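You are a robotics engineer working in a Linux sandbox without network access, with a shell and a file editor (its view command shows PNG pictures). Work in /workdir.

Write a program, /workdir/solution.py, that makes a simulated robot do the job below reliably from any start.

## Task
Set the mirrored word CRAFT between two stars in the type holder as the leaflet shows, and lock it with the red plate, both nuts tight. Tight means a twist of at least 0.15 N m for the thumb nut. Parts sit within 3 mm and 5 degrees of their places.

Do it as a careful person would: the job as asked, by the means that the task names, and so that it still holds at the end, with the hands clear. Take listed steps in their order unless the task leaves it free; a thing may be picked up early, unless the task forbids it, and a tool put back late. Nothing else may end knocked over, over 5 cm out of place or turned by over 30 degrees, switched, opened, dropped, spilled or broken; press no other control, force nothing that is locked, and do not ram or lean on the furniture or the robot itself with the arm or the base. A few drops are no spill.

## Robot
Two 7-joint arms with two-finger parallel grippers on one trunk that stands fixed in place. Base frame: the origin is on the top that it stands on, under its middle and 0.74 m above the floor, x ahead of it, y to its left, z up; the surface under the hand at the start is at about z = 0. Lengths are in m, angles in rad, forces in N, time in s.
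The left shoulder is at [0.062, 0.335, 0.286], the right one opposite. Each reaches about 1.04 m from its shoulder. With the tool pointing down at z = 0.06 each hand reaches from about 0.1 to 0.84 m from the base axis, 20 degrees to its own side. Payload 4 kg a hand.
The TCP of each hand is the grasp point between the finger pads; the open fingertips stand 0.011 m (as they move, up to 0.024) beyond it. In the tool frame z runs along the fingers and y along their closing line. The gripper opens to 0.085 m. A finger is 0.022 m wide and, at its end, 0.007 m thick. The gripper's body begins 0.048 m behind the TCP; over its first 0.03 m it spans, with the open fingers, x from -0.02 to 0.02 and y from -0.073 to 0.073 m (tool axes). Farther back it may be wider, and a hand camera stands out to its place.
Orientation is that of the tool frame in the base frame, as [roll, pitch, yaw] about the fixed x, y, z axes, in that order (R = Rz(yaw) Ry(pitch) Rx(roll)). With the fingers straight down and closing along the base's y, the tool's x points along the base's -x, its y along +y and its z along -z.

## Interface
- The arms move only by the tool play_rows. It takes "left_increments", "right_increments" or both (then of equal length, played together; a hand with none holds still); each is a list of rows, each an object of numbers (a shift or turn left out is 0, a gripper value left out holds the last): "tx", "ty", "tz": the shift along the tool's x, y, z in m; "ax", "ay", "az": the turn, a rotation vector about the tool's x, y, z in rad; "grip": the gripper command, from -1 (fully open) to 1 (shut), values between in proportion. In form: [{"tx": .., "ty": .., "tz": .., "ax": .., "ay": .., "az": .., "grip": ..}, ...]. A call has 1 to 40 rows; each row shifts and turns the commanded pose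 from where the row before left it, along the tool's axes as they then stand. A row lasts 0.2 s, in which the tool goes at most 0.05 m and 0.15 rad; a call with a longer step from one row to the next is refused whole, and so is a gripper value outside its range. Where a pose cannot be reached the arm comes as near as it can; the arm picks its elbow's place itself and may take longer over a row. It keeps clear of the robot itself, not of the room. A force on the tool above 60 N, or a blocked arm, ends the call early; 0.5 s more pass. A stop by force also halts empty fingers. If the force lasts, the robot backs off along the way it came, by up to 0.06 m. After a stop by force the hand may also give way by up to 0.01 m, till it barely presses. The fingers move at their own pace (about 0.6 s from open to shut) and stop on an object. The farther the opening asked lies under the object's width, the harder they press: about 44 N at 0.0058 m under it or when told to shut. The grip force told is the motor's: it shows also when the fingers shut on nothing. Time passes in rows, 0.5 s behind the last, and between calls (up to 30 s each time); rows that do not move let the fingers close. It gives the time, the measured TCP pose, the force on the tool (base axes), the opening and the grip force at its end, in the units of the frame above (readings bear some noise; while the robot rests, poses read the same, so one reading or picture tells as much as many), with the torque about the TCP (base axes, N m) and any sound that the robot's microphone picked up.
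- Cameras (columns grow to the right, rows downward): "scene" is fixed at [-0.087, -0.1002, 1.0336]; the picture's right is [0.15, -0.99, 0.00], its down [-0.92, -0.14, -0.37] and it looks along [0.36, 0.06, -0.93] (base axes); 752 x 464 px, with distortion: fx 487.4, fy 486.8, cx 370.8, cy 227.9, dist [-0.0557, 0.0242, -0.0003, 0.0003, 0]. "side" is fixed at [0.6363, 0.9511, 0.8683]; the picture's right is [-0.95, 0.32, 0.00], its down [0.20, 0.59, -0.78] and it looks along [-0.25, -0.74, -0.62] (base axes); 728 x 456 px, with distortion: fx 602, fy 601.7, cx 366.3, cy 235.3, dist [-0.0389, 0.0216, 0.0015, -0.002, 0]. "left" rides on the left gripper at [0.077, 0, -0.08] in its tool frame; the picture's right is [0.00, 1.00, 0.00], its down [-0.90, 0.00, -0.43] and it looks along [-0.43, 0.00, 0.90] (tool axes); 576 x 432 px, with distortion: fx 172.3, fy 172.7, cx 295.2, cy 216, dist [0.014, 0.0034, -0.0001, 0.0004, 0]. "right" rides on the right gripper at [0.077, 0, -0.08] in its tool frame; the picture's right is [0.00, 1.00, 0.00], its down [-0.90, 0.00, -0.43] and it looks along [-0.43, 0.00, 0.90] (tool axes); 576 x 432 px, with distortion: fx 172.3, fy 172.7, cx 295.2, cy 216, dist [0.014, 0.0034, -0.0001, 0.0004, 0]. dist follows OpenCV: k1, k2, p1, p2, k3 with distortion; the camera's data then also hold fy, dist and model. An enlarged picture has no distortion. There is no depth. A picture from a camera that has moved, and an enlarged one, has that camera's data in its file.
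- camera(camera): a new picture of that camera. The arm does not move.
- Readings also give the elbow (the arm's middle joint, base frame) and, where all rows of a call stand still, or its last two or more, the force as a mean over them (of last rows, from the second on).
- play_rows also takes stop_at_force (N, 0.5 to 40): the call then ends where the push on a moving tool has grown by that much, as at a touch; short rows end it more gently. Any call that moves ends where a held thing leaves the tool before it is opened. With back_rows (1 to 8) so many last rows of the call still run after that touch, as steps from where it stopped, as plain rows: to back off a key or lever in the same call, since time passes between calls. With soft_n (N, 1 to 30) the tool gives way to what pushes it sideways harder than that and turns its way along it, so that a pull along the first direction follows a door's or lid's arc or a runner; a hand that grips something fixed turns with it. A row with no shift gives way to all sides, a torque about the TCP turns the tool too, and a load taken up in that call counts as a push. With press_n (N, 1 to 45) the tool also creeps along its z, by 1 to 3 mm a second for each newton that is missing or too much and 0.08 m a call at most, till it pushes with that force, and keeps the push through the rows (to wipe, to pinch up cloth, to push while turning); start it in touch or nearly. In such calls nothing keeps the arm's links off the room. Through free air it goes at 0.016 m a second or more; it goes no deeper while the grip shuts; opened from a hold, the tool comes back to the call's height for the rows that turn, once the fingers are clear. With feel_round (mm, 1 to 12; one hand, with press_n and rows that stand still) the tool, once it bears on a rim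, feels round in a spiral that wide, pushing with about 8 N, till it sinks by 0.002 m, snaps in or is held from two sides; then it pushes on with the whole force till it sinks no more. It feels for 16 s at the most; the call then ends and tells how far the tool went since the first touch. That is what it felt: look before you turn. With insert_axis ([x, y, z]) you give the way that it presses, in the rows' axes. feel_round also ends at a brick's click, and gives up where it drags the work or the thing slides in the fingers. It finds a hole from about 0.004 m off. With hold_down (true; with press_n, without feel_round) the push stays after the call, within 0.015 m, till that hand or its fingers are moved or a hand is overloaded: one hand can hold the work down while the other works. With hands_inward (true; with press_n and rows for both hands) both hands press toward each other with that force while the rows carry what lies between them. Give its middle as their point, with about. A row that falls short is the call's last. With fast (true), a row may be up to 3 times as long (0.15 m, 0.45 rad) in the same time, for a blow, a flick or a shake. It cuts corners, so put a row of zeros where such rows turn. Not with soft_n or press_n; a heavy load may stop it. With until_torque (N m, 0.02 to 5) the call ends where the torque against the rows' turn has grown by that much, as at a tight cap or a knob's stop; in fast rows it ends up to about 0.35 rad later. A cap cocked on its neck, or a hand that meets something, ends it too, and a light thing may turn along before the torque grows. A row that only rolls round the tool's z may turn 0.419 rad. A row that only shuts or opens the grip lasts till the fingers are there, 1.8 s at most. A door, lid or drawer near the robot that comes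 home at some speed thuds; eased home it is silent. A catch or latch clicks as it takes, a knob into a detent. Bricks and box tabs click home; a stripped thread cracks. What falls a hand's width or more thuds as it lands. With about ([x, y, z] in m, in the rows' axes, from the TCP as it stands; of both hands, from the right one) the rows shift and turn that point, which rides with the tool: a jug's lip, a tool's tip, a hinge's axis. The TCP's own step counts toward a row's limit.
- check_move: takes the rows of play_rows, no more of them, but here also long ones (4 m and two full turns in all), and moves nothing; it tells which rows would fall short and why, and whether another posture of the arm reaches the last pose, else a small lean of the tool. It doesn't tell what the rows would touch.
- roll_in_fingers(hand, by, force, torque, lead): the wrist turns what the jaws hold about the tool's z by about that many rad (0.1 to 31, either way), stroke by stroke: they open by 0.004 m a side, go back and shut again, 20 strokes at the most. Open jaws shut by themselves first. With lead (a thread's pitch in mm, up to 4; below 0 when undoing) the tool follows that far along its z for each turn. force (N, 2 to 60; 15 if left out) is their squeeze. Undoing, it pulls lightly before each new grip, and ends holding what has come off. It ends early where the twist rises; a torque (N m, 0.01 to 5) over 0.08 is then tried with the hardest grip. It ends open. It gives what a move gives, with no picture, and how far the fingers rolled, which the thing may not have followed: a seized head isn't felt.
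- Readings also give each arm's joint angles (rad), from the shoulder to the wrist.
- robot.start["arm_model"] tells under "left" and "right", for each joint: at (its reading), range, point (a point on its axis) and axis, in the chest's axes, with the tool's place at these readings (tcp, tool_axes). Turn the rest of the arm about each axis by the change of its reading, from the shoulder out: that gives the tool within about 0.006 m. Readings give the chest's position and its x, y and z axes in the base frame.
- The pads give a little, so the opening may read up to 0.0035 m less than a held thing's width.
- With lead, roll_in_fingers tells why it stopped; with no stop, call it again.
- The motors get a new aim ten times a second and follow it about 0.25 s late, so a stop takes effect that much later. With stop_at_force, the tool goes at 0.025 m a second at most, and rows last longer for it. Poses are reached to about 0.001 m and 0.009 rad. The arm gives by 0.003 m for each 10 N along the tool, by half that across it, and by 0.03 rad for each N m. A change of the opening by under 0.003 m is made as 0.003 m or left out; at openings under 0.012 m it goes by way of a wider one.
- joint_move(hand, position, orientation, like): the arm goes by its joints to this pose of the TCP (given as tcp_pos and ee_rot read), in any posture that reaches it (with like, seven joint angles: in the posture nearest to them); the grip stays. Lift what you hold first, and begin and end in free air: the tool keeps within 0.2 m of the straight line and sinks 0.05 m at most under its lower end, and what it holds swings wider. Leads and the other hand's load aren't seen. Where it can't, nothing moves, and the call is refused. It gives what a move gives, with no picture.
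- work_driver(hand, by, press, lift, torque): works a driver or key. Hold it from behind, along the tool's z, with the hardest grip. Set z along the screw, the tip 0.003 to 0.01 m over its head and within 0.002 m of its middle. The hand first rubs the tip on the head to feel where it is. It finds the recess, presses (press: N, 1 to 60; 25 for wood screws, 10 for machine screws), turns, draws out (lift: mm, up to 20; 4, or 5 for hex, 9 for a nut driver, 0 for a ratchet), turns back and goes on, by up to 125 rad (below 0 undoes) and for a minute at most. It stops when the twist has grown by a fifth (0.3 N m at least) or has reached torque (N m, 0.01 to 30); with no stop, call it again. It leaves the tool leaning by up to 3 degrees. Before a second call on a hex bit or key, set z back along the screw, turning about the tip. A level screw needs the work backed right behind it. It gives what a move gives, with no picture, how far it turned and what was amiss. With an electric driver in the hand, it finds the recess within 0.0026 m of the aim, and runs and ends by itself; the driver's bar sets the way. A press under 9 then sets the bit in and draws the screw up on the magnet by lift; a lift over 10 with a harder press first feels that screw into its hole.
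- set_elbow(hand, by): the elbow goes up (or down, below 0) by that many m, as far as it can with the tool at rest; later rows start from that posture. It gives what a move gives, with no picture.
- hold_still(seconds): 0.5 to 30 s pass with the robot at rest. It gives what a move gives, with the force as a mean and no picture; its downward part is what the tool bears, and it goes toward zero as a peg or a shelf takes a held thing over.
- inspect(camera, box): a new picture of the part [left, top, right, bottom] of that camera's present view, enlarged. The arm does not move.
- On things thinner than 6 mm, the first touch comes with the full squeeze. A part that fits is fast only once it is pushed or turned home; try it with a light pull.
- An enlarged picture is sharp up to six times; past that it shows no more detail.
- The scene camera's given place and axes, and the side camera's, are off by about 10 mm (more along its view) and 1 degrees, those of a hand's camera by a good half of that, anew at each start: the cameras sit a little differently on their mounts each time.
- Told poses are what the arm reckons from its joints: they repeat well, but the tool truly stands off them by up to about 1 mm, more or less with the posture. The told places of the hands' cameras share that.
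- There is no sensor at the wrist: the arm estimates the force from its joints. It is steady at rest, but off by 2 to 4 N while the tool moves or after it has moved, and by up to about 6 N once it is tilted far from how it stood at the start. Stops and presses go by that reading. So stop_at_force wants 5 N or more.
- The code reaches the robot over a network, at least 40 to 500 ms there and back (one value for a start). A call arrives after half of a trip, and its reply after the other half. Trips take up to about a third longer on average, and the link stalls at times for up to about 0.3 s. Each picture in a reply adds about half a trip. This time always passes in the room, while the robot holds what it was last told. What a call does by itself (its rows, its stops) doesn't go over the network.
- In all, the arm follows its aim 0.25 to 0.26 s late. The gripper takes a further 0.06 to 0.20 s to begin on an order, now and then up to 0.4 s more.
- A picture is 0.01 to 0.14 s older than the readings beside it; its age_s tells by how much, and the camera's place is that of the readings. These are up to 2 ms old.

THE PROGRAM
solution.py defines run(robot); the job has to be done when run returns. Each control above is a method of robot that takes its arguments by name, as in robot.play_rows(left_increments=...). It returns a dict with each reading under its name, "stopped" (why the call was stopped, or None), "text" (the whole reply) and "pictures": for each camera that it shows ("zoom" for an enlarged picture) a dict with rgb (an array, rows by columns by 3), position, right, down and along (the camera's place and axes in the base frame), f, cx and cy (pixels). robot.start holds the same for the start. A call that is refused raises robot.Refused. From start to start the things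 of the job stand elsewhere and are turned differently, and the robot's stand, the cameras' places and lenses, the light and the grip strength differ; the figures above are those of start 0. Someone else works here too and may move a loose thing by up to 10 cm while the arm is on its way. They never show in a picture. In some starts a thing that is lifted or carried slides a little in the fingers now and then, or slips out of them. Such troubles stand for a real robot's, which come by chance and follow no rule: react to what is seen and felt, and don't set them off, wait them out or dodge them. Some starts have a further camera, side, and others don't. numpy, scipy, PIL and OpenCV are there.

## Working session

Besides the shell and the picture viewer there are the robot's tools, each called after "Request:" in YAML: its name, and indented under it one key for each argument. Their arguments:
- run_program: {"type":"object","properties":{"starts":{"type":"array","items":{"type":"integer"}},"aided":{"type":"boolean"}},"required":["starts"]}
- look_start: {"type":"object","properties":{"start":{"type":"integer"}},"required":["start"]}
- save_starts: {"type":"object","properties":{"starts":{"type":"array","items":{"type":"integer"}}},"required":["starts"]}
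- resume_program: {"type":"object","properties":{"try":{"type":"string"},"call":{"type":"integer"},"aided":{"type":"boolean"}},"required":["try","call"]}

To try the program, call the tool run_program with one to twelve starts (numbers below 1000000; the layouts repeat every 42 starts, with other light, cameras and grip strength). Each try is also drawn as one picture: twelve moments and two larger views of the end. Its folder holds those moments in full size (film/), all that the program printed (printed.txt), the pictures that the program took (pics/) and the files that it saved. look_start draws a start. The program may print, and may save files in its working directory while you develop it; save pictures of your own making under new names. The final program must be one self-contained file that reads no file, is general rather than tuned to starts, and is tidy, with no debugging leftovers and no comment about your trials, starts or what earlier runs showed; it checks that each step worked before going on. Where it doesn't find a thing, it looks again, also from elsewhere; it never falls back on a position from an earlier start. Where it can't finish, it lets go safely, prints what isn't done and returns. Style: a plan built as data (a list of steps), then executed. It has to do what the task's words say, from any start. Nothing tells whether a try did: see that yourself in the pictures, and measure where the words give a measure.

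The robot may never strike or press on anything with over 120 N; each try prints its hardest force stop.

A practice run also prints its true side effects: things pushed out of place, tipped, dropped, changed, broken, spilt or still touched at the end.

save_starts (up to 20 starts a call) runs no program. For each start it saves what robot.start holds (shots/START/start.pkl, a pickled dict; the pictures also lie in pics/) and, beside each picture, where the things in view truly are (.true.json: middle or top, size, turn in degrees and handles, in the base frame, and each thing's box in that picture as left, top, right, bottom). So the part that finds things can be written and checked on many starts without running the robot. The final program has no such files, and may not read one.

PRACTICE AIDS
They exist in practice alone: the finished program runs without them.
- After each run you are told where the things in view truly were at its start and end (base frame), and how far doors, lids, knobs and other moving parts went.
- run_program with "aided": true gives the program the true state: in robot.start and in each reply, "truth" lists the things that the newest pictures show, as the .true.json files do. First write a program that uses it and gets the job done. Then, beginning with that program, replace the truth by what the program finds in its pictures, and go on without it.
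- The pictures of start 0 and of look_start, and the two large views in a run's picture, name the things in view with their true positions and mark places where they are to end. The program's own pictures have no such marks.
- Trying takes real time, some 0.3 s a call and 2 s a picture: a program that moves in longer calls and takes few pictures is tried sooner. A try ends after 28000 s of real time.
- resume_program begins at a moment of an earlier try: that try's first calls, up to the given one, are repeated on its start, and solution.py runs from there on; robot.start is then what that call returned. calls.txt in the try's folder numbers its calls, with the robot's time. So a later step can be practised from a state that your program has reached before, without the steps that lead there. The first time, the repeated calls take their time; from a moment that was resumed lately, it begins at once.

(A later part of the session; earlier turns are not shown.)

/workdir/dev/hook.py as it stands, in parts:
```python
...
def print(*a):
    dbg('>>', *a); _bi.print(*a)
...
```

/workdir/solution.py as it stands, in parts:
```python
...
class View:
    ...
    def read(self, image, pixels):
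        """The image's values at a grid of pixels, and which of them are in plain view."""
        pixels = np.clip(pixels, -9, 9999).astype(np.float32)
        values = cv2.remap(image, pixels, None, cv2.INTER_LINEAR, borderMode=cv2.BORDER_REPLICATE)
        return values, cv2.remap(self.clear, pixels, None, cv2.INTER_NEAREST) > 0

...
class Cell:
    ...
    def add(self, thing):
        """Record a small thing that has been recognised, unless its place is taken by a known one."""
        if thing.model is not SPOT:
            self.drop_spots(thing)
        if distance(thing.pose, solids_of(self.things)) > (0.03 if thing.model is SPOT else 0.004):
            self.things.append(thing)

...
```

```bash
cd /workdir; sed -n 351,688p dev/p4_job.py
```

```text
def nut_seat(end, height):
    return shift(end * STUD_X * MM, 0, height * MM)


def turning_tool(cell, end, height, yaw):
    """The tool's pose round a nut whose underside is at that height (mm) on its stud."""
    return cell.one(HOLDER).pose @ nut_seat(end, height) @ grip_at(NUT_WIDTH, 3.5, yaw, 0, True).pose


def feel_nut(arm):
    """Touch the top of the nut on the stud under the hand with the fingertips; gives its underside's height (mm)."""
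    def tips_at(height):
        return raised(arm.aim, height * MM + fingertip(ON_NUT) - arm.aim[2, 3])

    arm.straight(tips_at(THREAD_TOP + NUT_TOP + 7))
    arm.grip(ON_NUT)
    arm.straight(tips_at(PLATE_TOP + NUT_TOP - 5), 0.002, stop_at_force=6)
    top = arm.pose[2, 3] - fingertip(arm.opening)
    arm.straight(raised(arm.aim, 0.04))
    return top / MM - NUT_TOP


def turning_options(cell, end):
    """(cost, arm, yaw, swing) for each range in which a wrist can swing to and fro over the stud."""
    yaws, balls = np.arange(24) * np.pi / 12, hand_balls(0.04)
    for arm in cell.arms:
        obstacles = cell.obstacles(arm, cell.seated() + cell.all(HOLDER), other_parked=True)
        tools = [turning_tool(cell, end, PLATE_TOP, yaw) for yaw in yaws]
        strains = np.array([arm.strain([tool, raised(tool, HOVER)], obstacles, balls) for tool in tools])
        for start, steps in product(range(len(yaws)), (10, 8, 6, 4)):
            spin = arm.posture(tools[start - steps // 2])[3]
            cost = strains[start - np.arange(steps + 1)].max() + 0.2 * abs(spin) - 0.15 * steps
            if cost < np.inf:
                yield cost + 0.6 * (arm is not cell.active), arm, yaws[start], yaws[steps]


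# ---------------------------------------------------------------- the steps

def block_seat(index):
    """Where a block belongs: the row starts at the holder's free end."""
    widths = [BLOCK_WIDTH[glyph] for glyph in WORD[::-1]]
    play = (SLOT_ROOM - sum(widths)) / 2 if index == len(WORD) - 1 else 0
    return shift((sum(widths[:index]) + widths[index] / 2 + play - SLOT_ROOM / 2) * MM, 0, SLOT_FLOOR * MM)


def locate_leaflet(cell):
    """The leaflet and the wall behind it are what the arms have to keep clear of."""
    for arm in cell.arms:
        arm.straight(raised(arm.pose, SURVEY_HEIGHT - arm.pose[2, 3]), 0.03)
        arm.untwist()
    for bearing in (None, 0.2, -0.1, -0.4):
        for arm in cell.arms if bearing else ():
            arm.travel(arm.pose_at([0.4, bearing * arm.outward, SURVEY_HEIGHT, 0, 0.3, 0]))
        score, pose = max(map(cell.find_leaflet, cell.all_views()), key=first)
        if score > 0.42:
            return cell.note(LEAFLET, pose)
    raise Setback("the leaflet cannot be found")


def locate_parts(cell):
    """Look round, first from over the place of work, till all the parts are known."""
    let_go(cell)
    for model in NEEDED:
        if model in cell.missing() and model in cell.lost and model.tint:
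            cell.seek(model)
    arm, poses = cell.views_round(cell.active.pose, 0.22) if cell.active else (None, [])
    viewpoints = chain(((arm, pose) for pose in poses[-1:]), cell.viewpoints(cell.arms))
    cell.fresh = cell.survey(lambda: not cell.missing(), viewpoints)
    if not cell.fresh:
        cell.things = [thing for thing in cell.things if thing.model not in SMALL or thing.seat is not None
                       or len(cell.all(thing.model)) <= NEEDED[thing.model]]        # one too many may be misread
        cell.lost.update({model: shift(0.4) for model in cell.missing() if model not in cell.lost})
        raise Setback("not to be seen: " + ", ".join(model.name for model in cell.missing()))


def stand_up(cell):
    """Take up a thing that has fallen over or onto something, and stand it on a clear spot."""
    fallen = [thing for thing in cell.things if thing.fallen]
    cost, thing, arm, grip = min((best_rescue(cell, thing) for thing in fallen), key=first)
    if cost == np.inf:
        neighbours = [other for other in cell.things if other.model in set(SMALL) & set(NEEDED) and not other.fallen
                      and (other.seat is None or not plate_on(cell)) and distance(other.pose, thing.solids()) < 0.05]
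        if neighbours and best_rescue(cell, thing, neighbours)[0] < np.inf:
            return cell.shift_away(min(neighbours, key=lambda other: apart(other.pose, thing.pose)))
        cell.lose(thing)
        raise Setback(f"the fingers cannot get at the fallen {thing.model.name}")
    cell.use(arm)
    arm.grip(grip.width + FINGER_ROOM)
    arm.travel(hovering(thing.pose @ grip.pose))
    take(cell, arm, thing, grip)
    put_aside(cell, arm)


def draw_holder_near(cell):
    """Slide the holder over the table, held by its flanks."""
    def strain(arm, grip):
        return sum(picking_strain(cell, arm, holder, pose, grip, cell.seated()) for pose in (holder.pose, place))

    holder, place = cell.one(HOLDER), handier_place(cell)
    grips = [grip_at(HOLDER_WIDTH, 6, yaw, 0, True, along) for yaw in (0, np.pi) for along in (0, -40, 40, -80, 80)]
    cost, arm, grip = min(((strain(arm, grip) + grip.cost, arm, grip) for arm in cell.arms for grip in grips),
                          key=first)
    if cost == np.inf:
        raise Setback("there is no way to take hold of the holder")
    slide = place @ inverse(holder.pose)
    cell.use(arm)
    arm.grip(grip.width + FINGER_ROOM)
    view_holder(cell, arm, holder.pose @ grip.pose)
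    descend(arm, cell.one(HOLDER).pose @ grip.pose, "holder")
    arm.grip(0)
    start = arm.pose
    arm.straight(slide @ arm.aim, 0.003, stop_at_force=3 * TOUCH)
    cell.note(HOLDER, shift(*(arm.pose - start)[:2, 3]) @ cell.one(HOLDER).pose)
    release(arm)
    view_holder(cell, arm, arm.pose)


def set_block(cell, index):
    model, seat = BLOCKS[WORD[::-1][index]], block_seat(index)
    arm, _ = fetch(cell, model, [seat])
    half = BLOCK_WIDTH[model.name] / 2 * MM
    for offset in RETRIES:
        view_holder(cell, arm, cell.one(HOLDER).pose @ seat @ inverse(arm.hold))
        cell.measure_load(arm)
        row_end = max([thing.seat[0, 3] + thing.model.solids[0].half[0] for thing in cell.seated()]
                      + [-SLOT_ROOM / 2 * MM])
        play = min(0.002, (SLOT_ROOM / 2 * MM - row_end) / 2 - half)
        entry = shift(row_end + play + half - seat[0, 3], 0, 0.0005) @ seat
        left = lower_onto(cell, arm, offset @ entry, (HOLDER_TOP - SLOT_FLOOR + 2) * MM)
        if left < 0.004:
            break
        arm.straight(raised(arm.pose, 0.03))
    else:
        raise Setback(f"block {model.name} does not go into the slot")
    if index < len(WORD) - 1:
        slide = cell.one(HOLDER).pose[:3, 0] * (seat[0, 3] - entry[0, 3] - 0.0003)
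        unpressed = raised(arm.aim, max(arm.pose[2, 3] - arm.aim[2, 3], 0))
        arm.straight(shift(*slide) @ unpressed, 0.001, stop_at_force=TOUCH)
    block = leave_seated(cell, arm, seat)
    view_holder(cell, arm, arm.pose)
    if not sits_well(block, seat):
        cell.lose(block)
        raise Setback(f"block {model.name} does not sit in its place")


def lay_plate(cell):
    seats = [shift(z=HOLDER_TOP * MM) @ turn(z=yaw) for yaw in (0, np.pi)]
    arm, seat = fetch(cell, PLATE, seats)
    for offset in RETRIES:
        view_holder(cell, arm, cell.one(HOLDER).pose @ seat @ inverse(arm.hold))
        cell.measure_load(arm)
        if lower_onto(cell, arm, offset @ seat, (STUD_TOP - HOLDER_TOP + 4) * MM) < 0.003:
            break
        arm.straight(raised(arm.pose, 0.03))
    else:
        raise Setback("the plate does not go down over the studs")
    leave_seated(cell, arm, seat)
    view_holder(cell, arm, arm.pose)


def start_nut(cell, end):
    """Set a nut on its stud.  It has to stop on the thread, which it slides over if it is upside down."""
    seats = [nut_seat(end, THREAD_TOP - 4) @ turn(z=yaw) for yaw in np.arange(12) * np.pi / 6]
    arm, seat = fetch(cell, NUT, seats)
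    for offset in RETRIES:
        view_holder(cell, arm, cell.one(HOLDER).pose @ seat @ inverse(arm.hold))
        cell.measure_load(arm)
        left = lower_onto(cell, arm, offset @ seat, (STUD_TOP - THREAD_TOP + 6.5) * MM)
        if left < 0.0065:
            break
        arm.straight(raised(arm.pose, 0.03))
    else:
        raise Setback("the nut does not go onto the stud")
    nut = leave_seated(cell, arm, nut_seat(end, THREAD_TOP))
    if left < 0.0025 and feel_nut(arm) < (THREAD_TOP + PLATE_TOP) / 2:
        nut.seat, nut.pose = None, shift(*nut.pose[:2, 3], PLATE_TOP * MM)
        arm.grip(ROUND_NUT)
        take(cell, arm, nut, grip_at(NUT_WIDTH, 3, heading(arm.pose @ DOWN), 0, True))
        arm.hold = NUT.turned_over(arm.hold)
        raise Setback("the nut is upside down")


def tighten_nut(cell, end):
    """Run the nut down with a light grip till it resists, then turn it with the full squeeze till the fingers slip."""
    nut = nut_on(cell, end)
    _, arm, yaw, swing = min(turning_options(cell, end), key=first, default=[None] * 4)
    if arm is None:
        raise Setback("there is no room to turn the nut")

    def tool(angle, drop=0.0):
        return turning_tool(cell, end, nut.seat[2, 3] / MM - drop, yaw - angle)

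    def swung():
        return step_between(tool(0), arm.pose)[5]

    def swing_wrist(stop, pitch=0.0):
        start = swung()
        angles = np.linspace(start, stop, int(abs(stop - start) / 0.35) + 2)
        stopped = arm.play([tool(angle, pitch * (angle - start) / (2 * np.pi)) for angle in angles])
        if stopped and "left the tool" not in stopped:      # a light grip may lose touch with the nut
            raise Setback("the wrist is hindered from turning the nut")
        nut.seat = raised(nut.seat, pitch * (start - swung()) / (2 * np.pi) * MM)

    cell.use(arm)
    arm.grip(ROUND_NUT)
    view_holder(cell, arm, tool(0))
    if nut.seat[2, 3] >= THREAD_TOP * MM and not nut.in_sight:      # a finger may have hidden it
        arm.travel(hovering(tool(0)))
        if cell.fit_seated(nut, cell.one(HOLDER).pose, [arm.look(nut.surroundings(0.005))])[0] < 0.35:
            cell.lose(nut)
            raise Setback("the nut is not on its stud")
    descend(arm, tool(0), "nut")
    for _ in range(int(60 / swing)):
        if nut.seat[2, 3] < (PLATE_TOP + 0.3) * MM:
            break
        arm.grip((NUT_WIDTH - 1.8) * MM)
        if arm.opening < (NUT_WIDTH - 1.3) * MM:
            raise Setback("the nut is not between the fingers")
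        swing_wrist(swing, PITCH)
        arm.grip(ROUND_NUT)
        swing_wrist(0)
    for _ in range(int(25 / swing)):
        reply = arm.call("roll_in_fingers", hand=arm.side, by=swing - 0.2, torque=TIGHT, lead=PITCH)
        swing_wrist(0)
        if "torque asked" in (reply["stopped"] or ""):
            break
    else:
        raise Setback("the nut does not get tight")
    arm.grip(0)
    arm.straight(tool(1))
    arm.grip(ROUND_NUT)
    if (underside := feel_nut(arm)) > PLATE_TOP + 2.8:
        nut.seat[2, 3] = underside * MM
        raise Setback("the nut is stuck above the plate")
    nut.tight = True


def let_go(cell):
    """Get the fingers up and empty; a load is set down on a clear spot."""
    for arm in cell.arms:
        if not arm.load and arm.opening < 0.06 and arm.pose[2, 3] < 0.08:
            arm.grip(arm.opening + FINGER_ROOM)
        if arm.pose[2, 3] < 0.08:
            arm.straight(hovering(arm.pose, 0.085 - arm.pose[2, 3]))
        if arm.load:
            put_aside(cell, arm)


def stand_clear(cell):
    let_go(cell)
    for arm in sorted(cell.arms, key=lambda arm: arm is not cell.active):
        cell.park(arm)


def leaflet_known(cell):
    return cell.one(LEAFLET)


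def parts_known(cell):
    return cell.fresh and not cell.missing()


def all_upright(cell):
    return not any(thing.fallen for thing in cell.things)


def holder_handy(cell):
    return handier_place(cell) is None


def block_set(cell, index):
    return sum(thing.model.name in BLOCKS for thing in cell.seated()) > index


def plate_on(cell):
    return any(thing.model is PLATE for thing in cell.seated())


def nut_on(cell, end):
    return next((thing for thing in cell.seated() if thing.model is NUT and end * thing.seat[0, 3] > 0), None)


def nut_tight(cell, end):
    return nut_on(cell, end) and nut_on(cell, end).tight


def hands_clear(cell):
    return all(not arm.load and cell.is_parked(arm) for arm in cell.arms)


@dataclass(frozen=True)
class Step:
    title: str
    action: Callable
    holds: Callable         # whether what the step is for is, or still is, the case
    arguments: tuple = ()


PLAN = [
    Step("find the leaflet", locate_leaflet, leaflet_known),
    Step("find the parts", locate_parts, parts_known),
    Step("stand up what has fallen", stand_up, all_upright),
    Step("draw the holder within reach", draw_holder_near, holder_handy),
    *(Step(f"set block {index + 1}, {glyph}", set_block, block_set, (index,))
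      for index, glyph in enumerate(WORD[::-1])),
    Step("lay the plate on", lay_plate, plate_on),
    Step("put a nut on the stud at the free end", start_nut, nut_on, (-1,)),
    Step("tighten the nut at the free end", tighten_nut, nut_tight, (-1,)),
    Step("put a nut on the stud at the handle", start_nut, nut_on, (1,)),
    Step("tighten the nut at the handle", tighten_nut, nut_tight, (1,)),
    Step("take the hands away", stand_clear, hands_clear),
]


def undone(cell):
    return [step for step in PLAN if not step.holds(cell, *step.arguments)]


def carry_out(cell, step):
    """Try a step; tells whether it ran without a setback."""
    try:
        step.action(cell, *step.arguments)
    except Exception as setback:        # a reckoning that fails on an unusable picture is a setback, too
        print(f"Setback in '{step.title}': {setback}")
        cell.fresh = False
        return False
    print(f"Done: {step.title}")
    return True


def run(robot):
    """Always do the first step of the plan that does not hold, so that what comes undone is done again."""
    cell, tries = Cell(robot), Counter()
    while (steps := undone(cell)) and tries[steps[0]] < ATTEMPTS:
        tries[steps[0]] += 0.25 if carry_out(cell, steps[0]) else 1
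    if steps:
        any(carry_out(cell, PLAN[-1]) for _ in range(3))
        print("Not done:", "; ".join(step.title for step in undone(cell)))
```

```bash
cd /workdir; awk 'length>120{print FILENAME": "FNR}' solution.py; python3 -m pyflakes solution.py 2>&1 | head; python3 - <<'E'
import ast,re
src=open('solution.py').read()
t=ast.parse(src)
names=set()
for n in ast.walk(t):
    if isinstance(n,(ast.FunctionDef,ast.ClassDef)): names.add(n.name)
for n in t.body:
    if isinstance(n,ast.Assign):
        for x in ast.walk(n.targets[0]):
            if isinstance(x,ast.Name): names.add(x.id)
    if isinstance(n,(ast.Import,ast.ImportFrom)):
        for a in n.names: names.add(a.asname or a.name)
print([n for n in names if len(re.findall(r'\b'+n+r'\b',src))<2])
print(re.findall(r'open\(|pickle|truth|debug|TODO|start \d',src))
E
md5sum solution.py; ls runs | grep -o 'start4[0-9]*' | sort -u
```

```text
python3.13: No module named pyflakes
['run']
[]
4dc14ec1cd106dfe53005e4d1db34552  solution.py
start4
```

Request:
run_program:
  starts: [4032,4035,4039,4042,4046,4049,4053,4056,4060,4063,4067,4070]

```text
start 4032: the program ran to its end; ended at 1003 s after 620 calls; force stops 0; side effects: none; picture: runs/054_start4032/film.png
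truly, at the start (base frame, m): type holder middle [0.239, -0.086, 0.019], turned -173.0 degrees; star type block middle [0.339, 0.111, 0.014], turned 58.0 degrees; letter t type block middle [0.279, 0.048, 0.014], turned -157.0 degrees; letter f type block middle [0.328, 0.289, 0.014], turned 39.0 degrees; letter a type block middle [0.336, 0.032, 0.014], turned 11.0 degrees; letter r type block middle [0.364, 0.36, 0.014], turned 128.0 degrees; letter c type block middle [0.17, 0.001, 0.014], turned -129.0 degrees; star type block middle [0.206, 0.171, 0.014], turned -134.0 degrees; keeper plate middle [0.342, -0.313, 0.015], turned -107.0 degrees; thumb nut middle [0.15, -0.177, 0.006], turned -32.0 degrees; thumb nut middle [0.195, -0.255, 0.006], turned -55.0 degrees; leaflet middle [0.592, 0.034, 0.133], turned -89.0 degrees; plate rest middle [0.342, -0.313, 0.006], turned -107.0 degrees; letter l type block middle [0.34, 0.22, 0.014], turned -87.0 degrees; letter k type block middle [0.27, 0.16, 0.014], turned -93.0 degrees
truly, at the end (base frame, m): type holder middle [0.24, -0.086, 0.019], turned -173.0 degrees; star type block middle [0.245, -0.085, 0.026], turned -173.0 degrees; letter t type block middle [0.34, -0.073, 0.026], turned -173.0 degrees; letter f type block middle [0.322, -0.075, 0.026], turned -173.0 degrees; letter a type block middle [0.303, -0.078, 0.026], turned -173.0 degrees; letter r type block middle [0.282, -0.08, 0.026], turned -173.0 degrees; letter c type block middle [0.263, -0.082, 0.026], turned -173.0 degrees; star type block middle [0.357, -0.071, 0.026], turned -173.0 degrees; keeper plate middle [0.3, -0.077, 0.023], turned 7.0 degrees; thumb nut middle [0.401, -0.065, 0.032], turned 172.0 degrees; thumb nut middle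 [0.199, -0.091, 0.032], turned 121.0 degrees; plate rest middle [0.342, -0.313, 0.006], turned -107.0 degrees; eraser middle [0.67, -0.55, 0.006], turned -104.0 degrees; letter l type block middle [0.34, 0.22, 0.014], turned -87.0 degrees
Done: find the leaflet
Done: find the parts
Done: set block 1, *
Done: set block 2, T
Done: set block 3, F
Done: set block 4, A
Setback in 'set block 5, R': the R slipped out of the fingers
Done: find the parts
Done: set block 5, R
Done: set block 6, C
Done: set block 7, *
Done: lay the plate on
Done: put a nut on the stud at the free end
Done: tighten the nut at the free end
Done: put a nut on the stud at the handle
Done: tighten the nut at the handle
Done: take the hands away

start 4035: the program ran to its end; ended at 1458 s after 808 calls; force stops 0; side effects: none; picture: runs/054_start4035/film.png
truly, at the start (base frame, m): type holder middle [0.27, 0.039, 0.019], turned -90.0 degrees; star type block middle [0.169, 0.368, 0.014], turned -159.0 degrees; letter t type block middle [0.43, 0.123, 0.014], turned -178.0 degrees; letter f type block middle [0.417, 0.225, 0.014], turned -160.0 degrees; letter a type block middle [0.139, 0.035, 0.014], turned -19.0 degrees; letter r type block middle [0.065, 0.072, 0.014], turned -74.0 degrees; letter c type block middle [0.223, 0.268, 0.014], turned -85.0 degrees; star type block middle [0.354, 0.08, 0.014], turned 178.0 degrees; keeper plate middle [0.379, -0.084, 0.015], turned -107.0 degrees; thumb nut middle [0.186, -0.004, 0.006], turned -84.0 degrees; thumb nut middle [0.286, -0.216, 0.006], turned -80.0 degrees; leaflet middle [0.589, 0.127, 0.133], turned -99.0 degrees; letter l type block middle [0.34, 0.37, 0.014], turned -87.0 degrees; plate rest middle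 [0.379, -0.084, 0.006], turned -107.0 degrees; letter k type block middle [0.27, 0.31, 0.014], turned -93.0 degrees
truly, at the end (base frame, m): type holder middle [0.27, 0.039, 0.019], turned -90.0 degrees; star type block middle [0.27, 0.044, 0.026], turned -89.0 degrees; letter t type block middle [0.27, 0.14, 0.026], turned -90.0 degrees; letter f type block middle [0.27, 0.122, 0.026], turned -90.0 degrees; letter a type block middle [0.27, 0.103, 0.026], turned -90.0 degrees; letter r type block middle [0.27, 0.082, 0.026], turned -90.0 degrees; letter c type block middle [0.27, 0.062, 0.026], turned -90.0 degrees; star type block middle [0.269, 0.157, 0.026], turned -90.0 degrees; keeper plate middle [0.27, 0.1, 0.023], turned -89.0 degrees; thumb nut middle [0.269, 0.202, 0.032], turned -128.0 degrees; thumb nut middle [0.271, -0.002, 0.032], turned 12.0 degrees; letter l type block middle [0.34, 0.37, 0.014], turned -87.0 degrees; letter k type block middle [0.27, 0.31, 0.014], turned -93.0 degrees
Done: find the leaflet
Done: find the parts
Done: set block 1, *
Done: set block 2, T
Done: set block 3, F
Done: set block 4, A
Done: set block 5, R
Done: set block 6, C
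Done: set block 7, *
Setback in 'lay the plate on': the plate slipped out of the fingers
Done: find the parts
Setback in 'lay the plate on': the plate slipped out of the fingers
Setback in 'find the parts': the left arm did not get where it was sent
Done: find the parts
Done: lay the plate on
Done: put a nut on the stud at the free end
Done: tighten the nut at the free end
Setback in 'put a nut on the stud at the handle': the nut slipped out of the fingers
Done: find the parts
Setback in 'put a nut on the stud at the handle': the nut slipped out of the fingers
Done: find the parts
Done: put a nut on the stud at the handle
Done: tighten the nut at the handle
Done: take the hands away

start 4039: the program ran to its end; ended at 831 s after 559 calls; force stops 0; side effects: none; picture: runs/054_start4039/film.png
truly, at the start (base frame, m): type holder middle [0.334, -0.004, 0.019], turned -87.0 degrees; star type block middle [0.172, 0.239, 0.014], turned 87.0 degrees; letter t type block middle [0.528, 0.352, 0.014], turned -93.0 degrees; letter f type block middle [0.213, 0.051, 0.014], turned -55.0 degrees; letter a type block middle [0.528, 0.131, 0.014], turned 152.0 degrees; letter r type block middle [0.503, 0.237, 0.014], turned 90.0 degrees; letter c type block middle [0.407, 0.172, 0.014], turned 0.0 degrees; star type block middle [0.48, 0.37, 0.014], turned -45.0 degrees; keeper plate middle [0.463, -0.118, 0.015], turned -74.0 degrees; thumb nut middle [0.127, -0.021, 0.006], turned 97.0 degrees; thumb nut middle [0.123, -0.081, 0.006], turned -121.0 degrees; plate rest middle [0.463, -0.118, 0.006], turned -74.0 degrees; letter k type block middle [0.32, 0.26, 0.014], turned -93.0 degrees; letter l type block middle [0.39, 0.32, 0.014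], turned -87.0 degrees; leaflet middle [0.686, 0.141, 0.133], turned -93.0 degrees
truly, at the end (base frame, m): type holder middle [0.334, -0.004, 0.019], turned -86.0 degrees; star type block middle [0.334, 0.002, 0.026], turned -86.0 degrees; letter t type block middle [0.328, 0.097, 0.026], turned -86.0 degrees; letter f type block middle [0.328, 0.08, 0.026], turned -86.0 degrees; letter a type block middle [0.33, 0.06, 0.026], turned -86.0 degrees; letter r type block middle [0.331, 0.039, 0.026], turned -86.0 degrees; letter c type block middle [0.332, 0.02, 0.026], turned -86.0 degrees; star type block middle [0.326, 0.114, 0.026], turned -86.0 degrees; keeper plate middle [0.33, 0.058, 0.023], turned -86.0 degrees; thumb nut middle [0.337, -0.045, 0.032], turned -4.0 degrees; thumb nut middle [0.323, 0.159, 0.032], turned -71.0 degrees; letter l type block middle [0.39, 0.32, 0.014], turned -87.0 degrees; letter k type block middle [0.32, 0.26, 0.014], turned -93.0 degrees
Done: find the leaflet
Done: find the parts
Done: set block 1, *
Done: set block 2, T
Done: set block 3, F
Done: set block 4, A
Done: set block 5, R
Done: set block 6, C
Done: set block 7, *
Done: lay the plate on
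Done: put a nut on the stud at the free end
Done: tighten the nut at the free end
Done: put a nut on the stud at the handle
Done: tighten the nut at the handle
Done: take the hands away

start 4042: the program ran to its end; ended at 1109 s after 604 calls; force stops 0; side effects: none; picture: runs/054_start4042/film.png
truly, at the start (base frame, m): type holder middle [0.324, -0.113, 0.019], turned -88.0 degrees; star type block middle [0.477, 0.049, 0.014], turned 153.0 degrees; letter t type block middle [0.291, 0.186, 0.014], turned 106.0 degrees; letter f type block middle [0.235, 0.211, 0.014], turned -87.0 degrees; letter a type block middle [0.182, 0.076, 0.014], turned 128.0 degrees; letter r type block middle [0.113, 0.252, 0.014], turned -55.0 degrees; letter c type block middle [0.335, 0.129, 0.014], turned -170.0 degrees; star type block middle [0.467, 0.397, 0.014], turned 73.0 degrees; keeper plate middle [0.461, -0.185, 0.015], turned -65.0 degrees; thumb nut middle [0.182, -0.034, 0.006], turned 123.0 degrees; thumb nut middle [0.241, -0.218, 0.006], turned -84.0 degrees; leaflet middle [0.611, 0.195, 0.133], turned -88.0 degrees; letter k type block middle [0.32, 0.26, 0.014], turned -93.0 degrees; letter l type block middle [0.39, 0.32, 0.014], turned -87.0 degrees; plate rest middle [0.461, -0.185, 0.006], turned -65.0 degrees
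truly, at the end (base frame, m): type holder middle [0.324, -0.113, 0.019], turned -88.0 degrees; star type block middle [0.323, -0.108, 0.026], turned -88.0 degrees; letter t type block middle [0.32, -0.012, 0.026], turned -88.0 degrees; letter f type block middle [0.321, -0.029, 0.026], turned -88.0 degrees; letter a type block middle [0.321, -0.049, 0.026], turned -88.0 degrees; letter r type block middle [0.322, -0.07, 0.026], turned -88.0 degrees; letter c type block middle [0.323, -0.089, 0.026], turned -88.0 degrees; star type block middle [0.319, 0.005, 0.026], turned -88.0 degrees; keeper plate middle [0.321, -0.051, 0.023], turned -87.0 degrees; thumb nut middle [0.325, -0.153, 0.032], turned 112.0 degrees; thumb nut middle [0.317, 0.05, 0.032], turned 118.0 degrees; letter l type block middle [0.39, 0.32, 0.014], turned -87.0 degrees; letter k type block middle [0.32, 0.26, 0.014], turned -93.0 degrees
Done: find the leaflet
Done: find the parts
Done: set block 1, *
Done: set block 2, T
Done: set block 3, F
Done: set block 4, A
Done: set block 5, R
Done: set block 6, C
Done: set block 7, *
Done: lay the plate on
Done: put a nut on the stud at the free end
Done: tighten the nut at the free end
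Done: put a nut on the stud at the handle
Done: tighten the nut at the handle
Done: take the hands away

start 4046: the program ran to its end; ended at 1189 s after 777 calls; force stops 0; side effects: none; picture: runs/054_start4046/film.png
truly, at the start (base frame, m): type holder middle [0.303, 0.032, 0.019], turned -87.0 degrees; star type block middle [0.535, 0.335, 0.014], turned 111.0 degrees; letter t type block middle [0.279, 0.417, 0.014], turned 130.0 degrees; letter f type block middle [0.232, 0.17, 0.014], turned 35.0 degrees; letter a type block middle [0.455, 0.308, 0.014], turned 151.0 degrees; letter r type block middle [0.179, 0.155, 0.014], turned -152.0 degrees; letter c type block middle [0.199, 0.333, 0.014], turned 111.0 degrees; star type block middle [0.394, 0.172, 0.014], turned -121.0 degrees; keeper plate middle [0.421, -0.099, 0.015], turned -88.0 degrees; thumb nut middle [0.134, -0.02, 0.006], turned -61.0 degrees; thumb nut middle [0.272, -0.182, 0.006], turned -75.0 degrees; plate rest middle [0.421, -0.099, 0.006], turned -88.0 degrees; leaflet middle [0.637, 0.049, 0.133], turned -100.0 degrees; letter l type block middle [0.39, 0.37, 0.014], turned -87.0 degrees; letter k type block middle [0.32, 0.31, 0.014], turned -93.0 degrees
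truly, at the end (base frame, m): type holder middle [0.303, 0.031, 0.019], turned -87.0 degrees; star type block middle [0.303, 0.037, 0.026], turned -86.0 degrees; letter t type block middle [0.297, 0.132, 0.026], turned -87.0 degrees; letter f type block middle [0.298, 0.115, 0.026], turned -87.0 degrees; letter a type block middle [0.299, 0.095, 0.026], turned -87.0 degrees; letter r type block middle [0.3, 0.074, 0.026], turned -87.0 degrees; letter c type block middle [0.302, 0.055, 0.026], turned -87.0 degrees; star type block middle [0.296, 0.149, 0.026], turned -87.0 degrees; keeper plate middle [0.3, 0.092, 0.023], turned -87.0 degrees; thumb nut middle [0.305, -0.009, 0.032], turned -166.0 degrees; thumb nut middle [0.293, 0.194, 0.032], turned 154.0 degrees; letter l type block middle [0.39, 0.37, 0.014], turned -87.0 degrees; letter k type block middle [0.32, 0.31, 0.014], turned -93.0 degrees
Done: find the leaflet
Setback in 'find the parts': not to be seen: T
Done: find the parts
Done: set block 1, *
Done: set block 2, T
Done: set block 3, F
Done: set block 4, A
Done: set block 5, R
Done: set block 6, C
Done: set block 7, *
Done: lay the plate on
Done: put a nut on the stud at the free end
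Done: tighten the nut at the free end
Done: put a nut on the stud at the handle
Done: tighten the nut at the handle
Done: take the hands away

start 4049: the program ran to its end; ended at 1095 s after 649 calls; force stops 0; side effects: none; picture: runs/054_start4049/film.png
truly, at the start (base frame, m): type holder middle [0.466, 0.027, 0.019], turned 97.0 degrees; star type block middle [0.696, -0.172, 0.014], turned -37.0 degrees; letter t type block middle [0.623, 0.104, 0.014], turned 97.0 degrees; letter f type block middle [0.643, -0.181, 0.014], turned -71.0 degrees; letter a type block middle [0.601, 0.025, 0.014], turned -135.0 degrees; letter r type block middle [0.581, -0.089, 0.014], turned 132.0 degrees; letter c type block middle [0.821, -0.038, 0.014], turned -136.0 degrees; star type block middle [0.725, 0.212, 0.014], turned 76.0 degrees; keeper plate middle [0.223, -0.068, 0.015], turned -179.0 degrees; thumb nut middle [0.27, 0.035, 0.006], turned 160.0 degrees; thumb nut middle [0.335, 0.016, 0.006], turned 53.0 degrees; leaflet middle [0.626, -0.349, 0.133], turned 173.0 degrees; letter k type block middle [0.71, -0.02, 0.014], turned 177.0 degrees; letter l type block middle [0.77, -0.09, 0.014], turned -177.0 degrees; plate rest middle [0.223, -0.068, 0.006], turned -179.0 degrees
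truly, at the end (base frame, m): type holder middle [0.466, 0.027, 0.019], turned 97.0 degrees; star type block middle [0.467, 0.023, 0.026], turned 97.0 degrees; letter t type block middle [0.48, -0.073, 0.026], turned 97.0 degrees; letter f type block middle [0.477, -0.055, 0.026], turned 97.0 degrees; letter a type block middle [0.475, -0.036, 0.026], turned 97.0 degrees; letter r type block middle [0.472, -0.015, 0.026], turned 97.0 degrees; letter c type block middle [0.469, 0.004, 0.026], turned 98.0 degrees; star type block middle [0.482, -0.09, 0.026], turned 97.0 degrees; keeper plate middle [0.475, -0.033, 0.023], turned 97.0 degrees; thumb nut middle [0.461, 0.068, 0.032], turned -113.0 degrees; thumb nut middle [0.487, -0.134, 0.032], turned 146.0 degrees; leaflet middle [0.626, -0.349, 0.133], turned 173.0 degrees
Done: find the leaflet
Done: find the parts
Setback in 'set block 1, *': the right arm does not see the * where it was
Done: find the parts
Done: set block 1, *
Done: set block 2, T
Done: set block 3, F
Done: set block 4, A
Done: set block 5, R
Done: set block 6, C
Done: set block 7, *
Done: lay the plate on
Done: put a nut on the stud at the free end
Done: tighten the nut at the free end
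Done: put a nut on the stud at the handle
Done: tighten the nut at the handle
Done: take the hands away

start 4053: the program ran to its end; ended at 873 s after 592 calls; force stops 0; side effects: none; picture: runs/054_start4053/film.png
truly, at the start (base frame, m): type holder middle [0.33, -0.147, 0.019], turned -97.0 degrees; star type block middle [0.122, -0.107, 0.014], turned -135.0 degrees; letter t type block middle [0.428, 0.215, 0.014], turned 47.0 degrees; letter f type block middle [0.215, 0.187, 0.014], turned 139.0 degrees; letter a type block middle [0.11, 0.087, 0.014], turned -49.0 degrees; letter r type block middle [0.529, -0.261, 0.014], turned -139.0 degrees; letter c type block middle [0.452, -0.085, 0.014], turned -105.0 degrees; star type block middle [0.454, 0.055, 0.014], turned -133.0 degrees; keeper plate middle [0.436, -0.293, 0.015], turned -86.0 degrees; thumb nut middle [0.34, -0.371, 0.006], turned -147.0 degrees; thumb nut middle [0.185, -0.308, 0.006], turned -82.0 degrees; leaflet middle [0.67, 0.036, 0.133], turned -89.0 degrees; plate rest middle [0.436, -0.293, 0.006], turned -86.0 degrees; letter l type block middle [0.39, 0.17, 0.014], turned -87.0 degrees; letter k type block middle [0.32, 0.11, 0.014], turned -93.0 degrees
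truly, at the end (base frame, m): type holder middle [0.33, -0.146, 0.019], turned -98.0 degrees; star type block middle [0.331, -0.141, 0.026], turned -98.0 degrees; letter t type block middle [0.343, -0.046, 0.026], turned -98.0 degrees; letter f type block middle [0.341, -0.063, 0.026], turned -98.0 degrees; letter a type block middle [0.339, -0.082, 0.026], turned -98.0 degrees; letter r type block middle [0.336, -0.103, 0.026], turned -98.0 degrees; letter c type block middle [0.333, -0.123, 0.026], turned -98.0 degrees; star type block middle [0.346, -0.029, 0.026], turned -98.0 degrees; keeper plate middle [0.338, -0.085, 0.023], turned -98.0 degrees; thumb nut middle [0.352, 0.016, 0.032], turned -170.0 degrees; thumb nut middle [0.325, -0.186, 0.032], turned 166.0 degrees; plate rest middle [0.436, -0.293, 0.006], turned -86.0 degrees
Done: find the leaflet
Done: find the parts
Done: set block 1, *
Done: set block 2, T
Done: set block 3, F
Done: set block 4, A
Done: set block 5, R
Done: set block 6, C
Done: set block 7, *
Done: lay the plate on
Done: put a nut on the stud at the free end
Done: tighten the nut at the free end
Done: put a nut on the stud at the handle
Done: tighten the nut at the handle
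Done: take the hands away

start 4056: the program ran to its end; ended at 1443 s after 927 calls; force stops 0; side effects: none; picture: runs/054_start4056/film.png
truly, at the start (base frame, m): type holder middle [0.273, -0.055, 0.019], turned -86.0 degrees; star type block middle [0.32, 0.189, 0.014], turned -115.0 degrees; letter t type block middle [0.36, 0.036, 0.014], turned -168.0 degrees; letter f type block middle [0.393, 0.251, 0.014], turned 51.0 degrees; letter a type block middle [0.207, 0.268, 0.014], turned -71.0 degrees; letter r type block middle [0.482, 0.426, 0.014], turned -43.0 degrees; letter c type block middle [0.176, 0.04, 0.014], turned -13.0 degrees; star type block middle [0.15, 0.137, 0.014], turned 156.0 degrees; keeper plate middle [0.39, -0.204, 0.015], turned -88.0 degrees; thumb nut middle [0.134, -0.089, 0.006], turned -82.0 degrees; thumb nut middle [0.188, -0.188, 0.006], turned 158.0 degrees; leaflet middle [0.585, 0.142, 0.133], turned -98.0 degrees; plate rest middle [0.39, -0.204, 0.006], turned -88.0 degrees; letter l type block middle [0.34, 0.32, 0.014], turned -87.0 degrees; letter k type block middle [0.27, 0.26, 0.014], turned -93.0 degrees
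truly, at the end (base frame, m): type holder middle [0.273, -0.055, 0.019], turned -86.0 degrees; star type block middle [0.264, 0.063, 0.026], turned -86.0 degrees; letter t type block middle [0.265, 0.046, 0.026], turned -86.0 degrees; letter f type block middle [0.266, 0.029, 0.026], turned -86.0 degrees; letter a type block middle [0.268, 0.009, 0.026], turned -86.0 degrees; letter r type block middle [0.27, -0.012, 0.026], turned -86.0 degrees; letter c type block middle [0.271, -0.032, 0.026], turned -86.0 degrees; star type block middle [0.273, -0.049, 0.026], turned -86.0 degrees; keeper plate middle [0.268, 0.006, 0.023], turned -86.0 degrees; thumb nut middle [0.276, -0.096, 0.032], turned -58.0 degrees; thumb nut middle [0.26, 0.108, 0.032], turned 69.0 degrees; letter l type block middle [0.34, 0.32, 0.014], turned -87.0 degrees; letter k type block middle [0.27, 0.26, 0.014], turned -93.0 degrees; washi tape middle [0.685, -0.6, 0.008], turned -79.0 degrees
Done: find the leaflet
Done: find the parts
Setback in 'set block 1, *': the * slipped out of the fingers
Done: find the parts
Done: stand up what has fallen
Done: set block 1, *
Done: set block 2, T
Done: set block 3, F
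Setback in 'set block 4, A': the A slipped out of the fingers
Done: find the parts
Setback in 'stand up what has fallen': the A slipped out of the fingers
Done: find the parts
Done: set block 4, A
Done: set block 5, R
Done: set block 6, C
Done: set block 7, *
Setback in 'lay the plate on': the plate slipped out of the fingers
Done: find the parts
Setback in 'lay the plate on': the plate slipped out of the fingers
Done: find the parts
Done: lay the plate on
Done: put a nut on the stud at the free end
Done: tighten the nut at the free end
Done: put a nut on the stud at the handle
Done: tighten the nut at the handle
Done: take the hands away

start 4060: the program ran to its end; ended at 897 s after 628 calls; force stops 0; side effects: none; picture: runs/054_start4060/film.png
truly, at the start (base frame, m): type holder middle [0.48, -0.005, 0.019], turned -178.0 degrees; star type block middle [0.834, 0.025, 0.014], turned -107.0 degrees; letter t type block middle [0.476, 0.144, 0.014], turned -40.0 degrees; letter f type block middle [0.431, 0.218, 0.014], turned 17.0 degrees; letter a type block middle [0.473, -0.138, 0.014], turned -60.0 degrees; letter r type block middle [0.558, -0.102, 0.014], turned 177.0 degrees; letter c type block middle [0.653, -0.193, 0.014], turned 46.0 degrees; star type block middle [0.721, -0.142, 0.014], turned 85.0 degrees; keeper plate middle [0.321, -0.132, 0.015], turned 155.0 degrees; thumb nut middle [0.319, 0.084, 0.006], turned 86.0 degrees; thumb nut middle [0.363, 0.169, 0.006], turned -146.0 degrees; leaflet middle [0.514, -0.377, 0.133], turned -172.0 degrees; plate rest middle [0.321, -0.132, 0.006], turned 155.0 degrees; letter k type block middle [0.71, -0.02, 0.014], turned 177.0 degrees
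truly, at the end (base frame, m): type holder middle [0.479, -0.007, 0.019], turned -177.0 degrees; star type block middle [0.484, -0.006, 0.026], turned -177.0 degrees; letter t type block middle [0.58, -0.001, 0.026], turned -177.0 degrees; letter f type block middle [0.563, -0.003, 0.026], turned -177.0 degrees; letter a type block middle [0.543, -0.004, 0.026], turned -177.0 degrees; letter r type block middle [0.522, -0.004, 0.026], turned -177.0 degrees; letter c type block middle [0.503, -0.005, 0.026], turned -177.0 degrees; star type block middle [0.597, -0.001, 0.026], turned -177.0 degrees; keeper plate middle [0.54, -0.004, 0.023], turned -177.0 degrees; thumb nut middle [0.642, 0.001, 0.032], turned -9.0 degrees; thumb nut middle [0.438, -0.009, 0.032], turned 148.0 degrees; leaflet middle [0.514, -0.377, 0.133], turned -172.0 degrees; plate rest middle [0.321, -0.132, 0.006], turned 155.0 degrees
Done: find the leaflet
Done: find the parts
Done: set block 1, *
Done: set block 2, T
Done: set block 3, F
Done: set block 4, A
Done: set block 5, R
Done: set block 6, C
Done: set block 7, *
Done: lay the plate on
Done: put a nut on the stud at the free end
Done: tighten the nut at the free end
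Done: put a nut on the stud at the handle
Done: tighten the nut at the handle
Done: take the hands away

start 4063: the program ran to its end; ended at 1147 s after 698 calls; force stops 0; side effects: none; picture: runs/054_start4063/film.png
truly, at the start (base frame, m): type holder middle [0.275, 0.042, 0.019], turned -90.0 degrees; star type block middle [0.313, 0.506, 0.014], turned 105.0 degrees; letter t type block middle [0.407, 0.263, 0.014], turned 4.0 degrees; letter f type block middle [0.394, 0.361, 0.014], turned 48.0 degrees; letter a type block middle [0.369, 0.192, 0.014], turned -78.0 degrees; letter r type block middle [0.078, 0.057, 0.014], turned -83.0 degrees; letter c type block middle [0.183, 0.072, 0.014], turned 99.0 degrees; star type block middle [0.121, 0.263, 0.014], turned 150.0 degrees; keeper plate middle [0.409, -0.176, 0.015], turned -107.0 degrees; thumb nut middle [0.173, 0.007, 0.006], turned -6.0 degrees; thumb nut middle [0.102, -0.106, 0.006], turned 86.0 degrees; leaflet middle [0.615, 0.17, 0.133], turned -93.0 degrees; plate rest middle [0.409, -0.176, 0.006], turned -107.0 degrees; letter l type block middle [0.34, 0.32, 0.014], turned -87.0 degrees; letter k type block middle [0.27, 0.26, 0.014], turned -93.0 degrees
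truly, at the end (base frame, m): type holder middle [0.275, 0.042, 0.019], turned -90.0 degrees; star type block middle [0.276, 0.16, 0.026], turned -90.0 degrees; letter t type block middle [0.276, 0.143, 0.026], turned -90.0 degrees; letter f type block middle [0.276, 0.125, 0.026], turned -90.0 degrees; letter a type block middle [0.275, 0.106, 0.026], turned -90.0 degrees; letter r type block middle [0.275, 0.085, 0.026], turned -90.0 degrees; letter c type block middle [0.275, 0.065, 0.026], turned -90.0 degrees; star type block middle [0.275, 0.047, 0.026], turned -91.0 degrees; keeper plate middle [0.276, 0.102, 0.023], turned -90.0 degrees; thumb nut middle [0.276, 0.205, 0.032], turned -42.0 degrees; thumb nut middle [0.274, 0.001, 0.032], turned -73.0 degrees; letter l type block middle [0.34, 0.32, 0.014], turned -87.0 degrees; letter k type block middle [0.27, 0.26, 0.014], turned -93.0 degrees; washi tape middle [0.685, -0.6, 0.008], turned -79.0 degrees
Done: find the leaflet
Done: find the parts
Done: set block 1, *
Done: set block 2, T
Done: set block 3, F
Done: set block 4, A
Setback in 'set block 5, R': the left arm does not see the R where it was
Done: find the parts
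Done: set block 5, R
Done: set block 6, C
Done: set block 7, *
Done: lay the plate on
Done: put a nut on the stud at the free end
Done: tighten the nut at the free end
Done: put a nut on the stud at the handle
Done: tighten the nut at the handle
Done: take the hands away

start 4067: the program ran to its end; ended at 976 s after 648 calls; force stops 0; side effects: none; picture: runs/054_start4067/film.png
truly, at the start (base frame, m): type holder middle [0.32, -0.061, 0.019], turned -90.0 degrees; star type block middle [0.547, 0.226, 0.014], turned 127.0 degrees; letter t type block middle [0.468, 0.265, 0.014], turned 178.0 degrees; letter f type block middle [0.429, -0.008, 0.014], turned 99.0 degrees; letter a type block middle [0.337, 0.282, 0.014], turned 34.0 degrees; letter r type block middle [0.188, 0.034, 0.014], turned -90.0 degrees; letter c type block middle [0.257, -0.012, 0.014], turned 69.0 degrees; star type block middle [0.508, 0.393, 0.014], turned -63.0 degrees; keeper plate middle [0.457, -0.163, 0.015], turned -56.0 degrees; thumb nut middle [0.179, -0.133, 0.006], turned 61.0 degrees; thumb nut middle [0.241, -0.286, 0.006], turned -109.0 degrees; plate rest middle [0.457, -0.163, 0.006], turned -56.0 degrees; leaflet middle [0.687, -0.025, 0.133], turned -90.0 degrees; letter l type block middle [0.39, 0.27, 0.014], turned -87.0 degrees; letter k type block middle [0.32, 0.21, 0.014], turned -93.0 degrees; eraser middle [0.72, -0.5, 0.006], turned -104.0 degrees
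truly, at the end (base frame, m): type holder middle [0.32, -0.061, 0.019], turned -90.0 degrees; star type block middle [0.32, -0.057, 0.026], turned -90.0 degrees; letter t type block middle [0.32, 0.04, 0.026], turned -90.0 degrees; letter f type block middle [0.32, 0.022, 0.026], turned -90.0 degrees; letter a type block middle [0.32, 0.003, 0.026], turned -90.0 degrees; letter r type block middle [0.32, -0.018, 0.026], turned -90.0 degrees; letter c type block middle [0.321, -0.038, 0.026], turned -90.0 degrees; star type block middle [0.32, 0.057, 0.026], turned -90.0 degrees; keeper plate middle [0.32, 0.0, 0.023], turned -90.0 degrees; thumb nut middle [0.32, -0.102, 0.032], turned -40.0 degrees; thumb nut middle [0.32, 0.102, 0.032], turned 121.0 degrees; letter l type block middle [0.39, 0.27, 0.014], turned -87.0 degrees; letter k type block middle [0.32, 0.21, 0.014], turned -93.0 degrees
Done: find the leaflet
Setback in 'find the parts': not to be seen: C
Done: find the parts
Done: set block 1, *
Done: set block 2, T
Done: set block 3, F
Done: set block 4, A
Done: set block 5, R
Done: set block 6, C
Done: set block 7, *
Done: lay the plate on
Done: put a nut on the stud at the free end
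Done: tighten the nut at the free end
Done: put a nut on the stud at the handle
Done: tighten the nut at the handle
Done: take the hands away

start 4070: the program ran to its end; ended at 1007 s after 755 calls; force stops 0; side effects: none; picture: runs/054_start4070/film.png
truly, at the start (base frame, m): type holder middle [0.411, -0.032, 0.019], turned 176.0 degrees; star type block middle [0.726, -0.163, 0.014], turned 172.0 degrees; letter t type block middle [0.553, 0.125, 0.014], turned -72.0 degrees; letter f type block middle [0.576, 0.06, 0.014], turned -173.0 degrees; letter a type block middle [0.649, 0.087, 0.014], turned 129.0 degrees; letter r type block middle [0.607, -0.153, 0.014], turned -40.0 degrees; letter c type block middle [0.764, 0.001, 0.014], turned 109.0 degrees; star type block middle [0.519, -0.162, 0.014], turned 64.0 degrees; keeper plate middle [0.286, -0.131, 0.015], turned 178.0 degrees; thumb nut middle [0.477, 0.111, 0.006], turned -154.0 degrees; thumb nut middle [0.252, 0.047, 0.006], turned -165.0 degrees; leaflet middle [0.443, -0.337, 0.133], turned 165.0 degrees; plate rest middle [0.286, -0.131, 0.006], turned 178.0 degrees; letter k type block middle [0.71, -0.02, 0.014], turned 177.0 degrees
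truly, at the end (base frame, m): type holder middle [0.411, -0.033, 0.019], turned 176.0 degrees; star type block middle [0.417, -0.033, 0.026], turned 176.0 degrees; letter t type block middle [0.512, -0.039, 0.026], turned 176.0 degrees; letter f type block middle [0.494, -0.038, 0.026], turned 176.0 degrees; letter a type block middle [0.475, -0.037, 0.026], turned 176.0 degrees; letter r type block middle [0.454, -0.035, 0.026], turned 176.0 degrees; letter c type block middle [0.434, -0.034, 0.026], turned 176.0 degrees; star type block middle [0.529, -0.04, 0.026], turned 176.0 degrees; keeper plate middle [0.472, -0.037, 0.023], turned -4.0 degrees; thumb nut middle [0.574, -0.044, 0.032], turned 46.0 degrees; thumb nut middle [0.37, -0.03, 0.032], turned 122.0 degrees; leaflet middle [0.443, -0.337, 0.133], turned 165.0 degrees; plate rest middle [0.286, -0.131, 0.006], turned 178.0 degrees
Done: find the leaflet
Done: find the parts
Done: set block 1, *
Done: set block 2, T
Done: set block 3, F
Setback in 'set block 4, A': the left arm did not close its fingers on the A
Done: find the parts
Done: set block 4, A
Done: set block 5, R
Done: set block 6, C
Done: set block 7, *
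Setback in 'lay the plate on': the plate slipped out of the fingers
Done: find the parts
Done: lay the plate on
Done: put a nut on the stud at the free end
Done: tighten the nut at the free end
Done: put a nut on the stud at the handle
Done: tighten the nut at the handle
Done: take the hands away
```

```bash
cd /workdir; ls runs/054_start4056 runs/054_start4056/film | head -40
```

```text
runs/054_start4056:
calls.txt
film
film.png
pics
printed.txt
solution.py

runs/054_start4056/film:
00_0s.png
01_48s.png
02_86s.png
03_139s.png
04_222s.png
05_346s.png
06_477s.png
07_656s.png
08_814s.png
09_1005s.png
10_1174s.png
11_1443s.png
```

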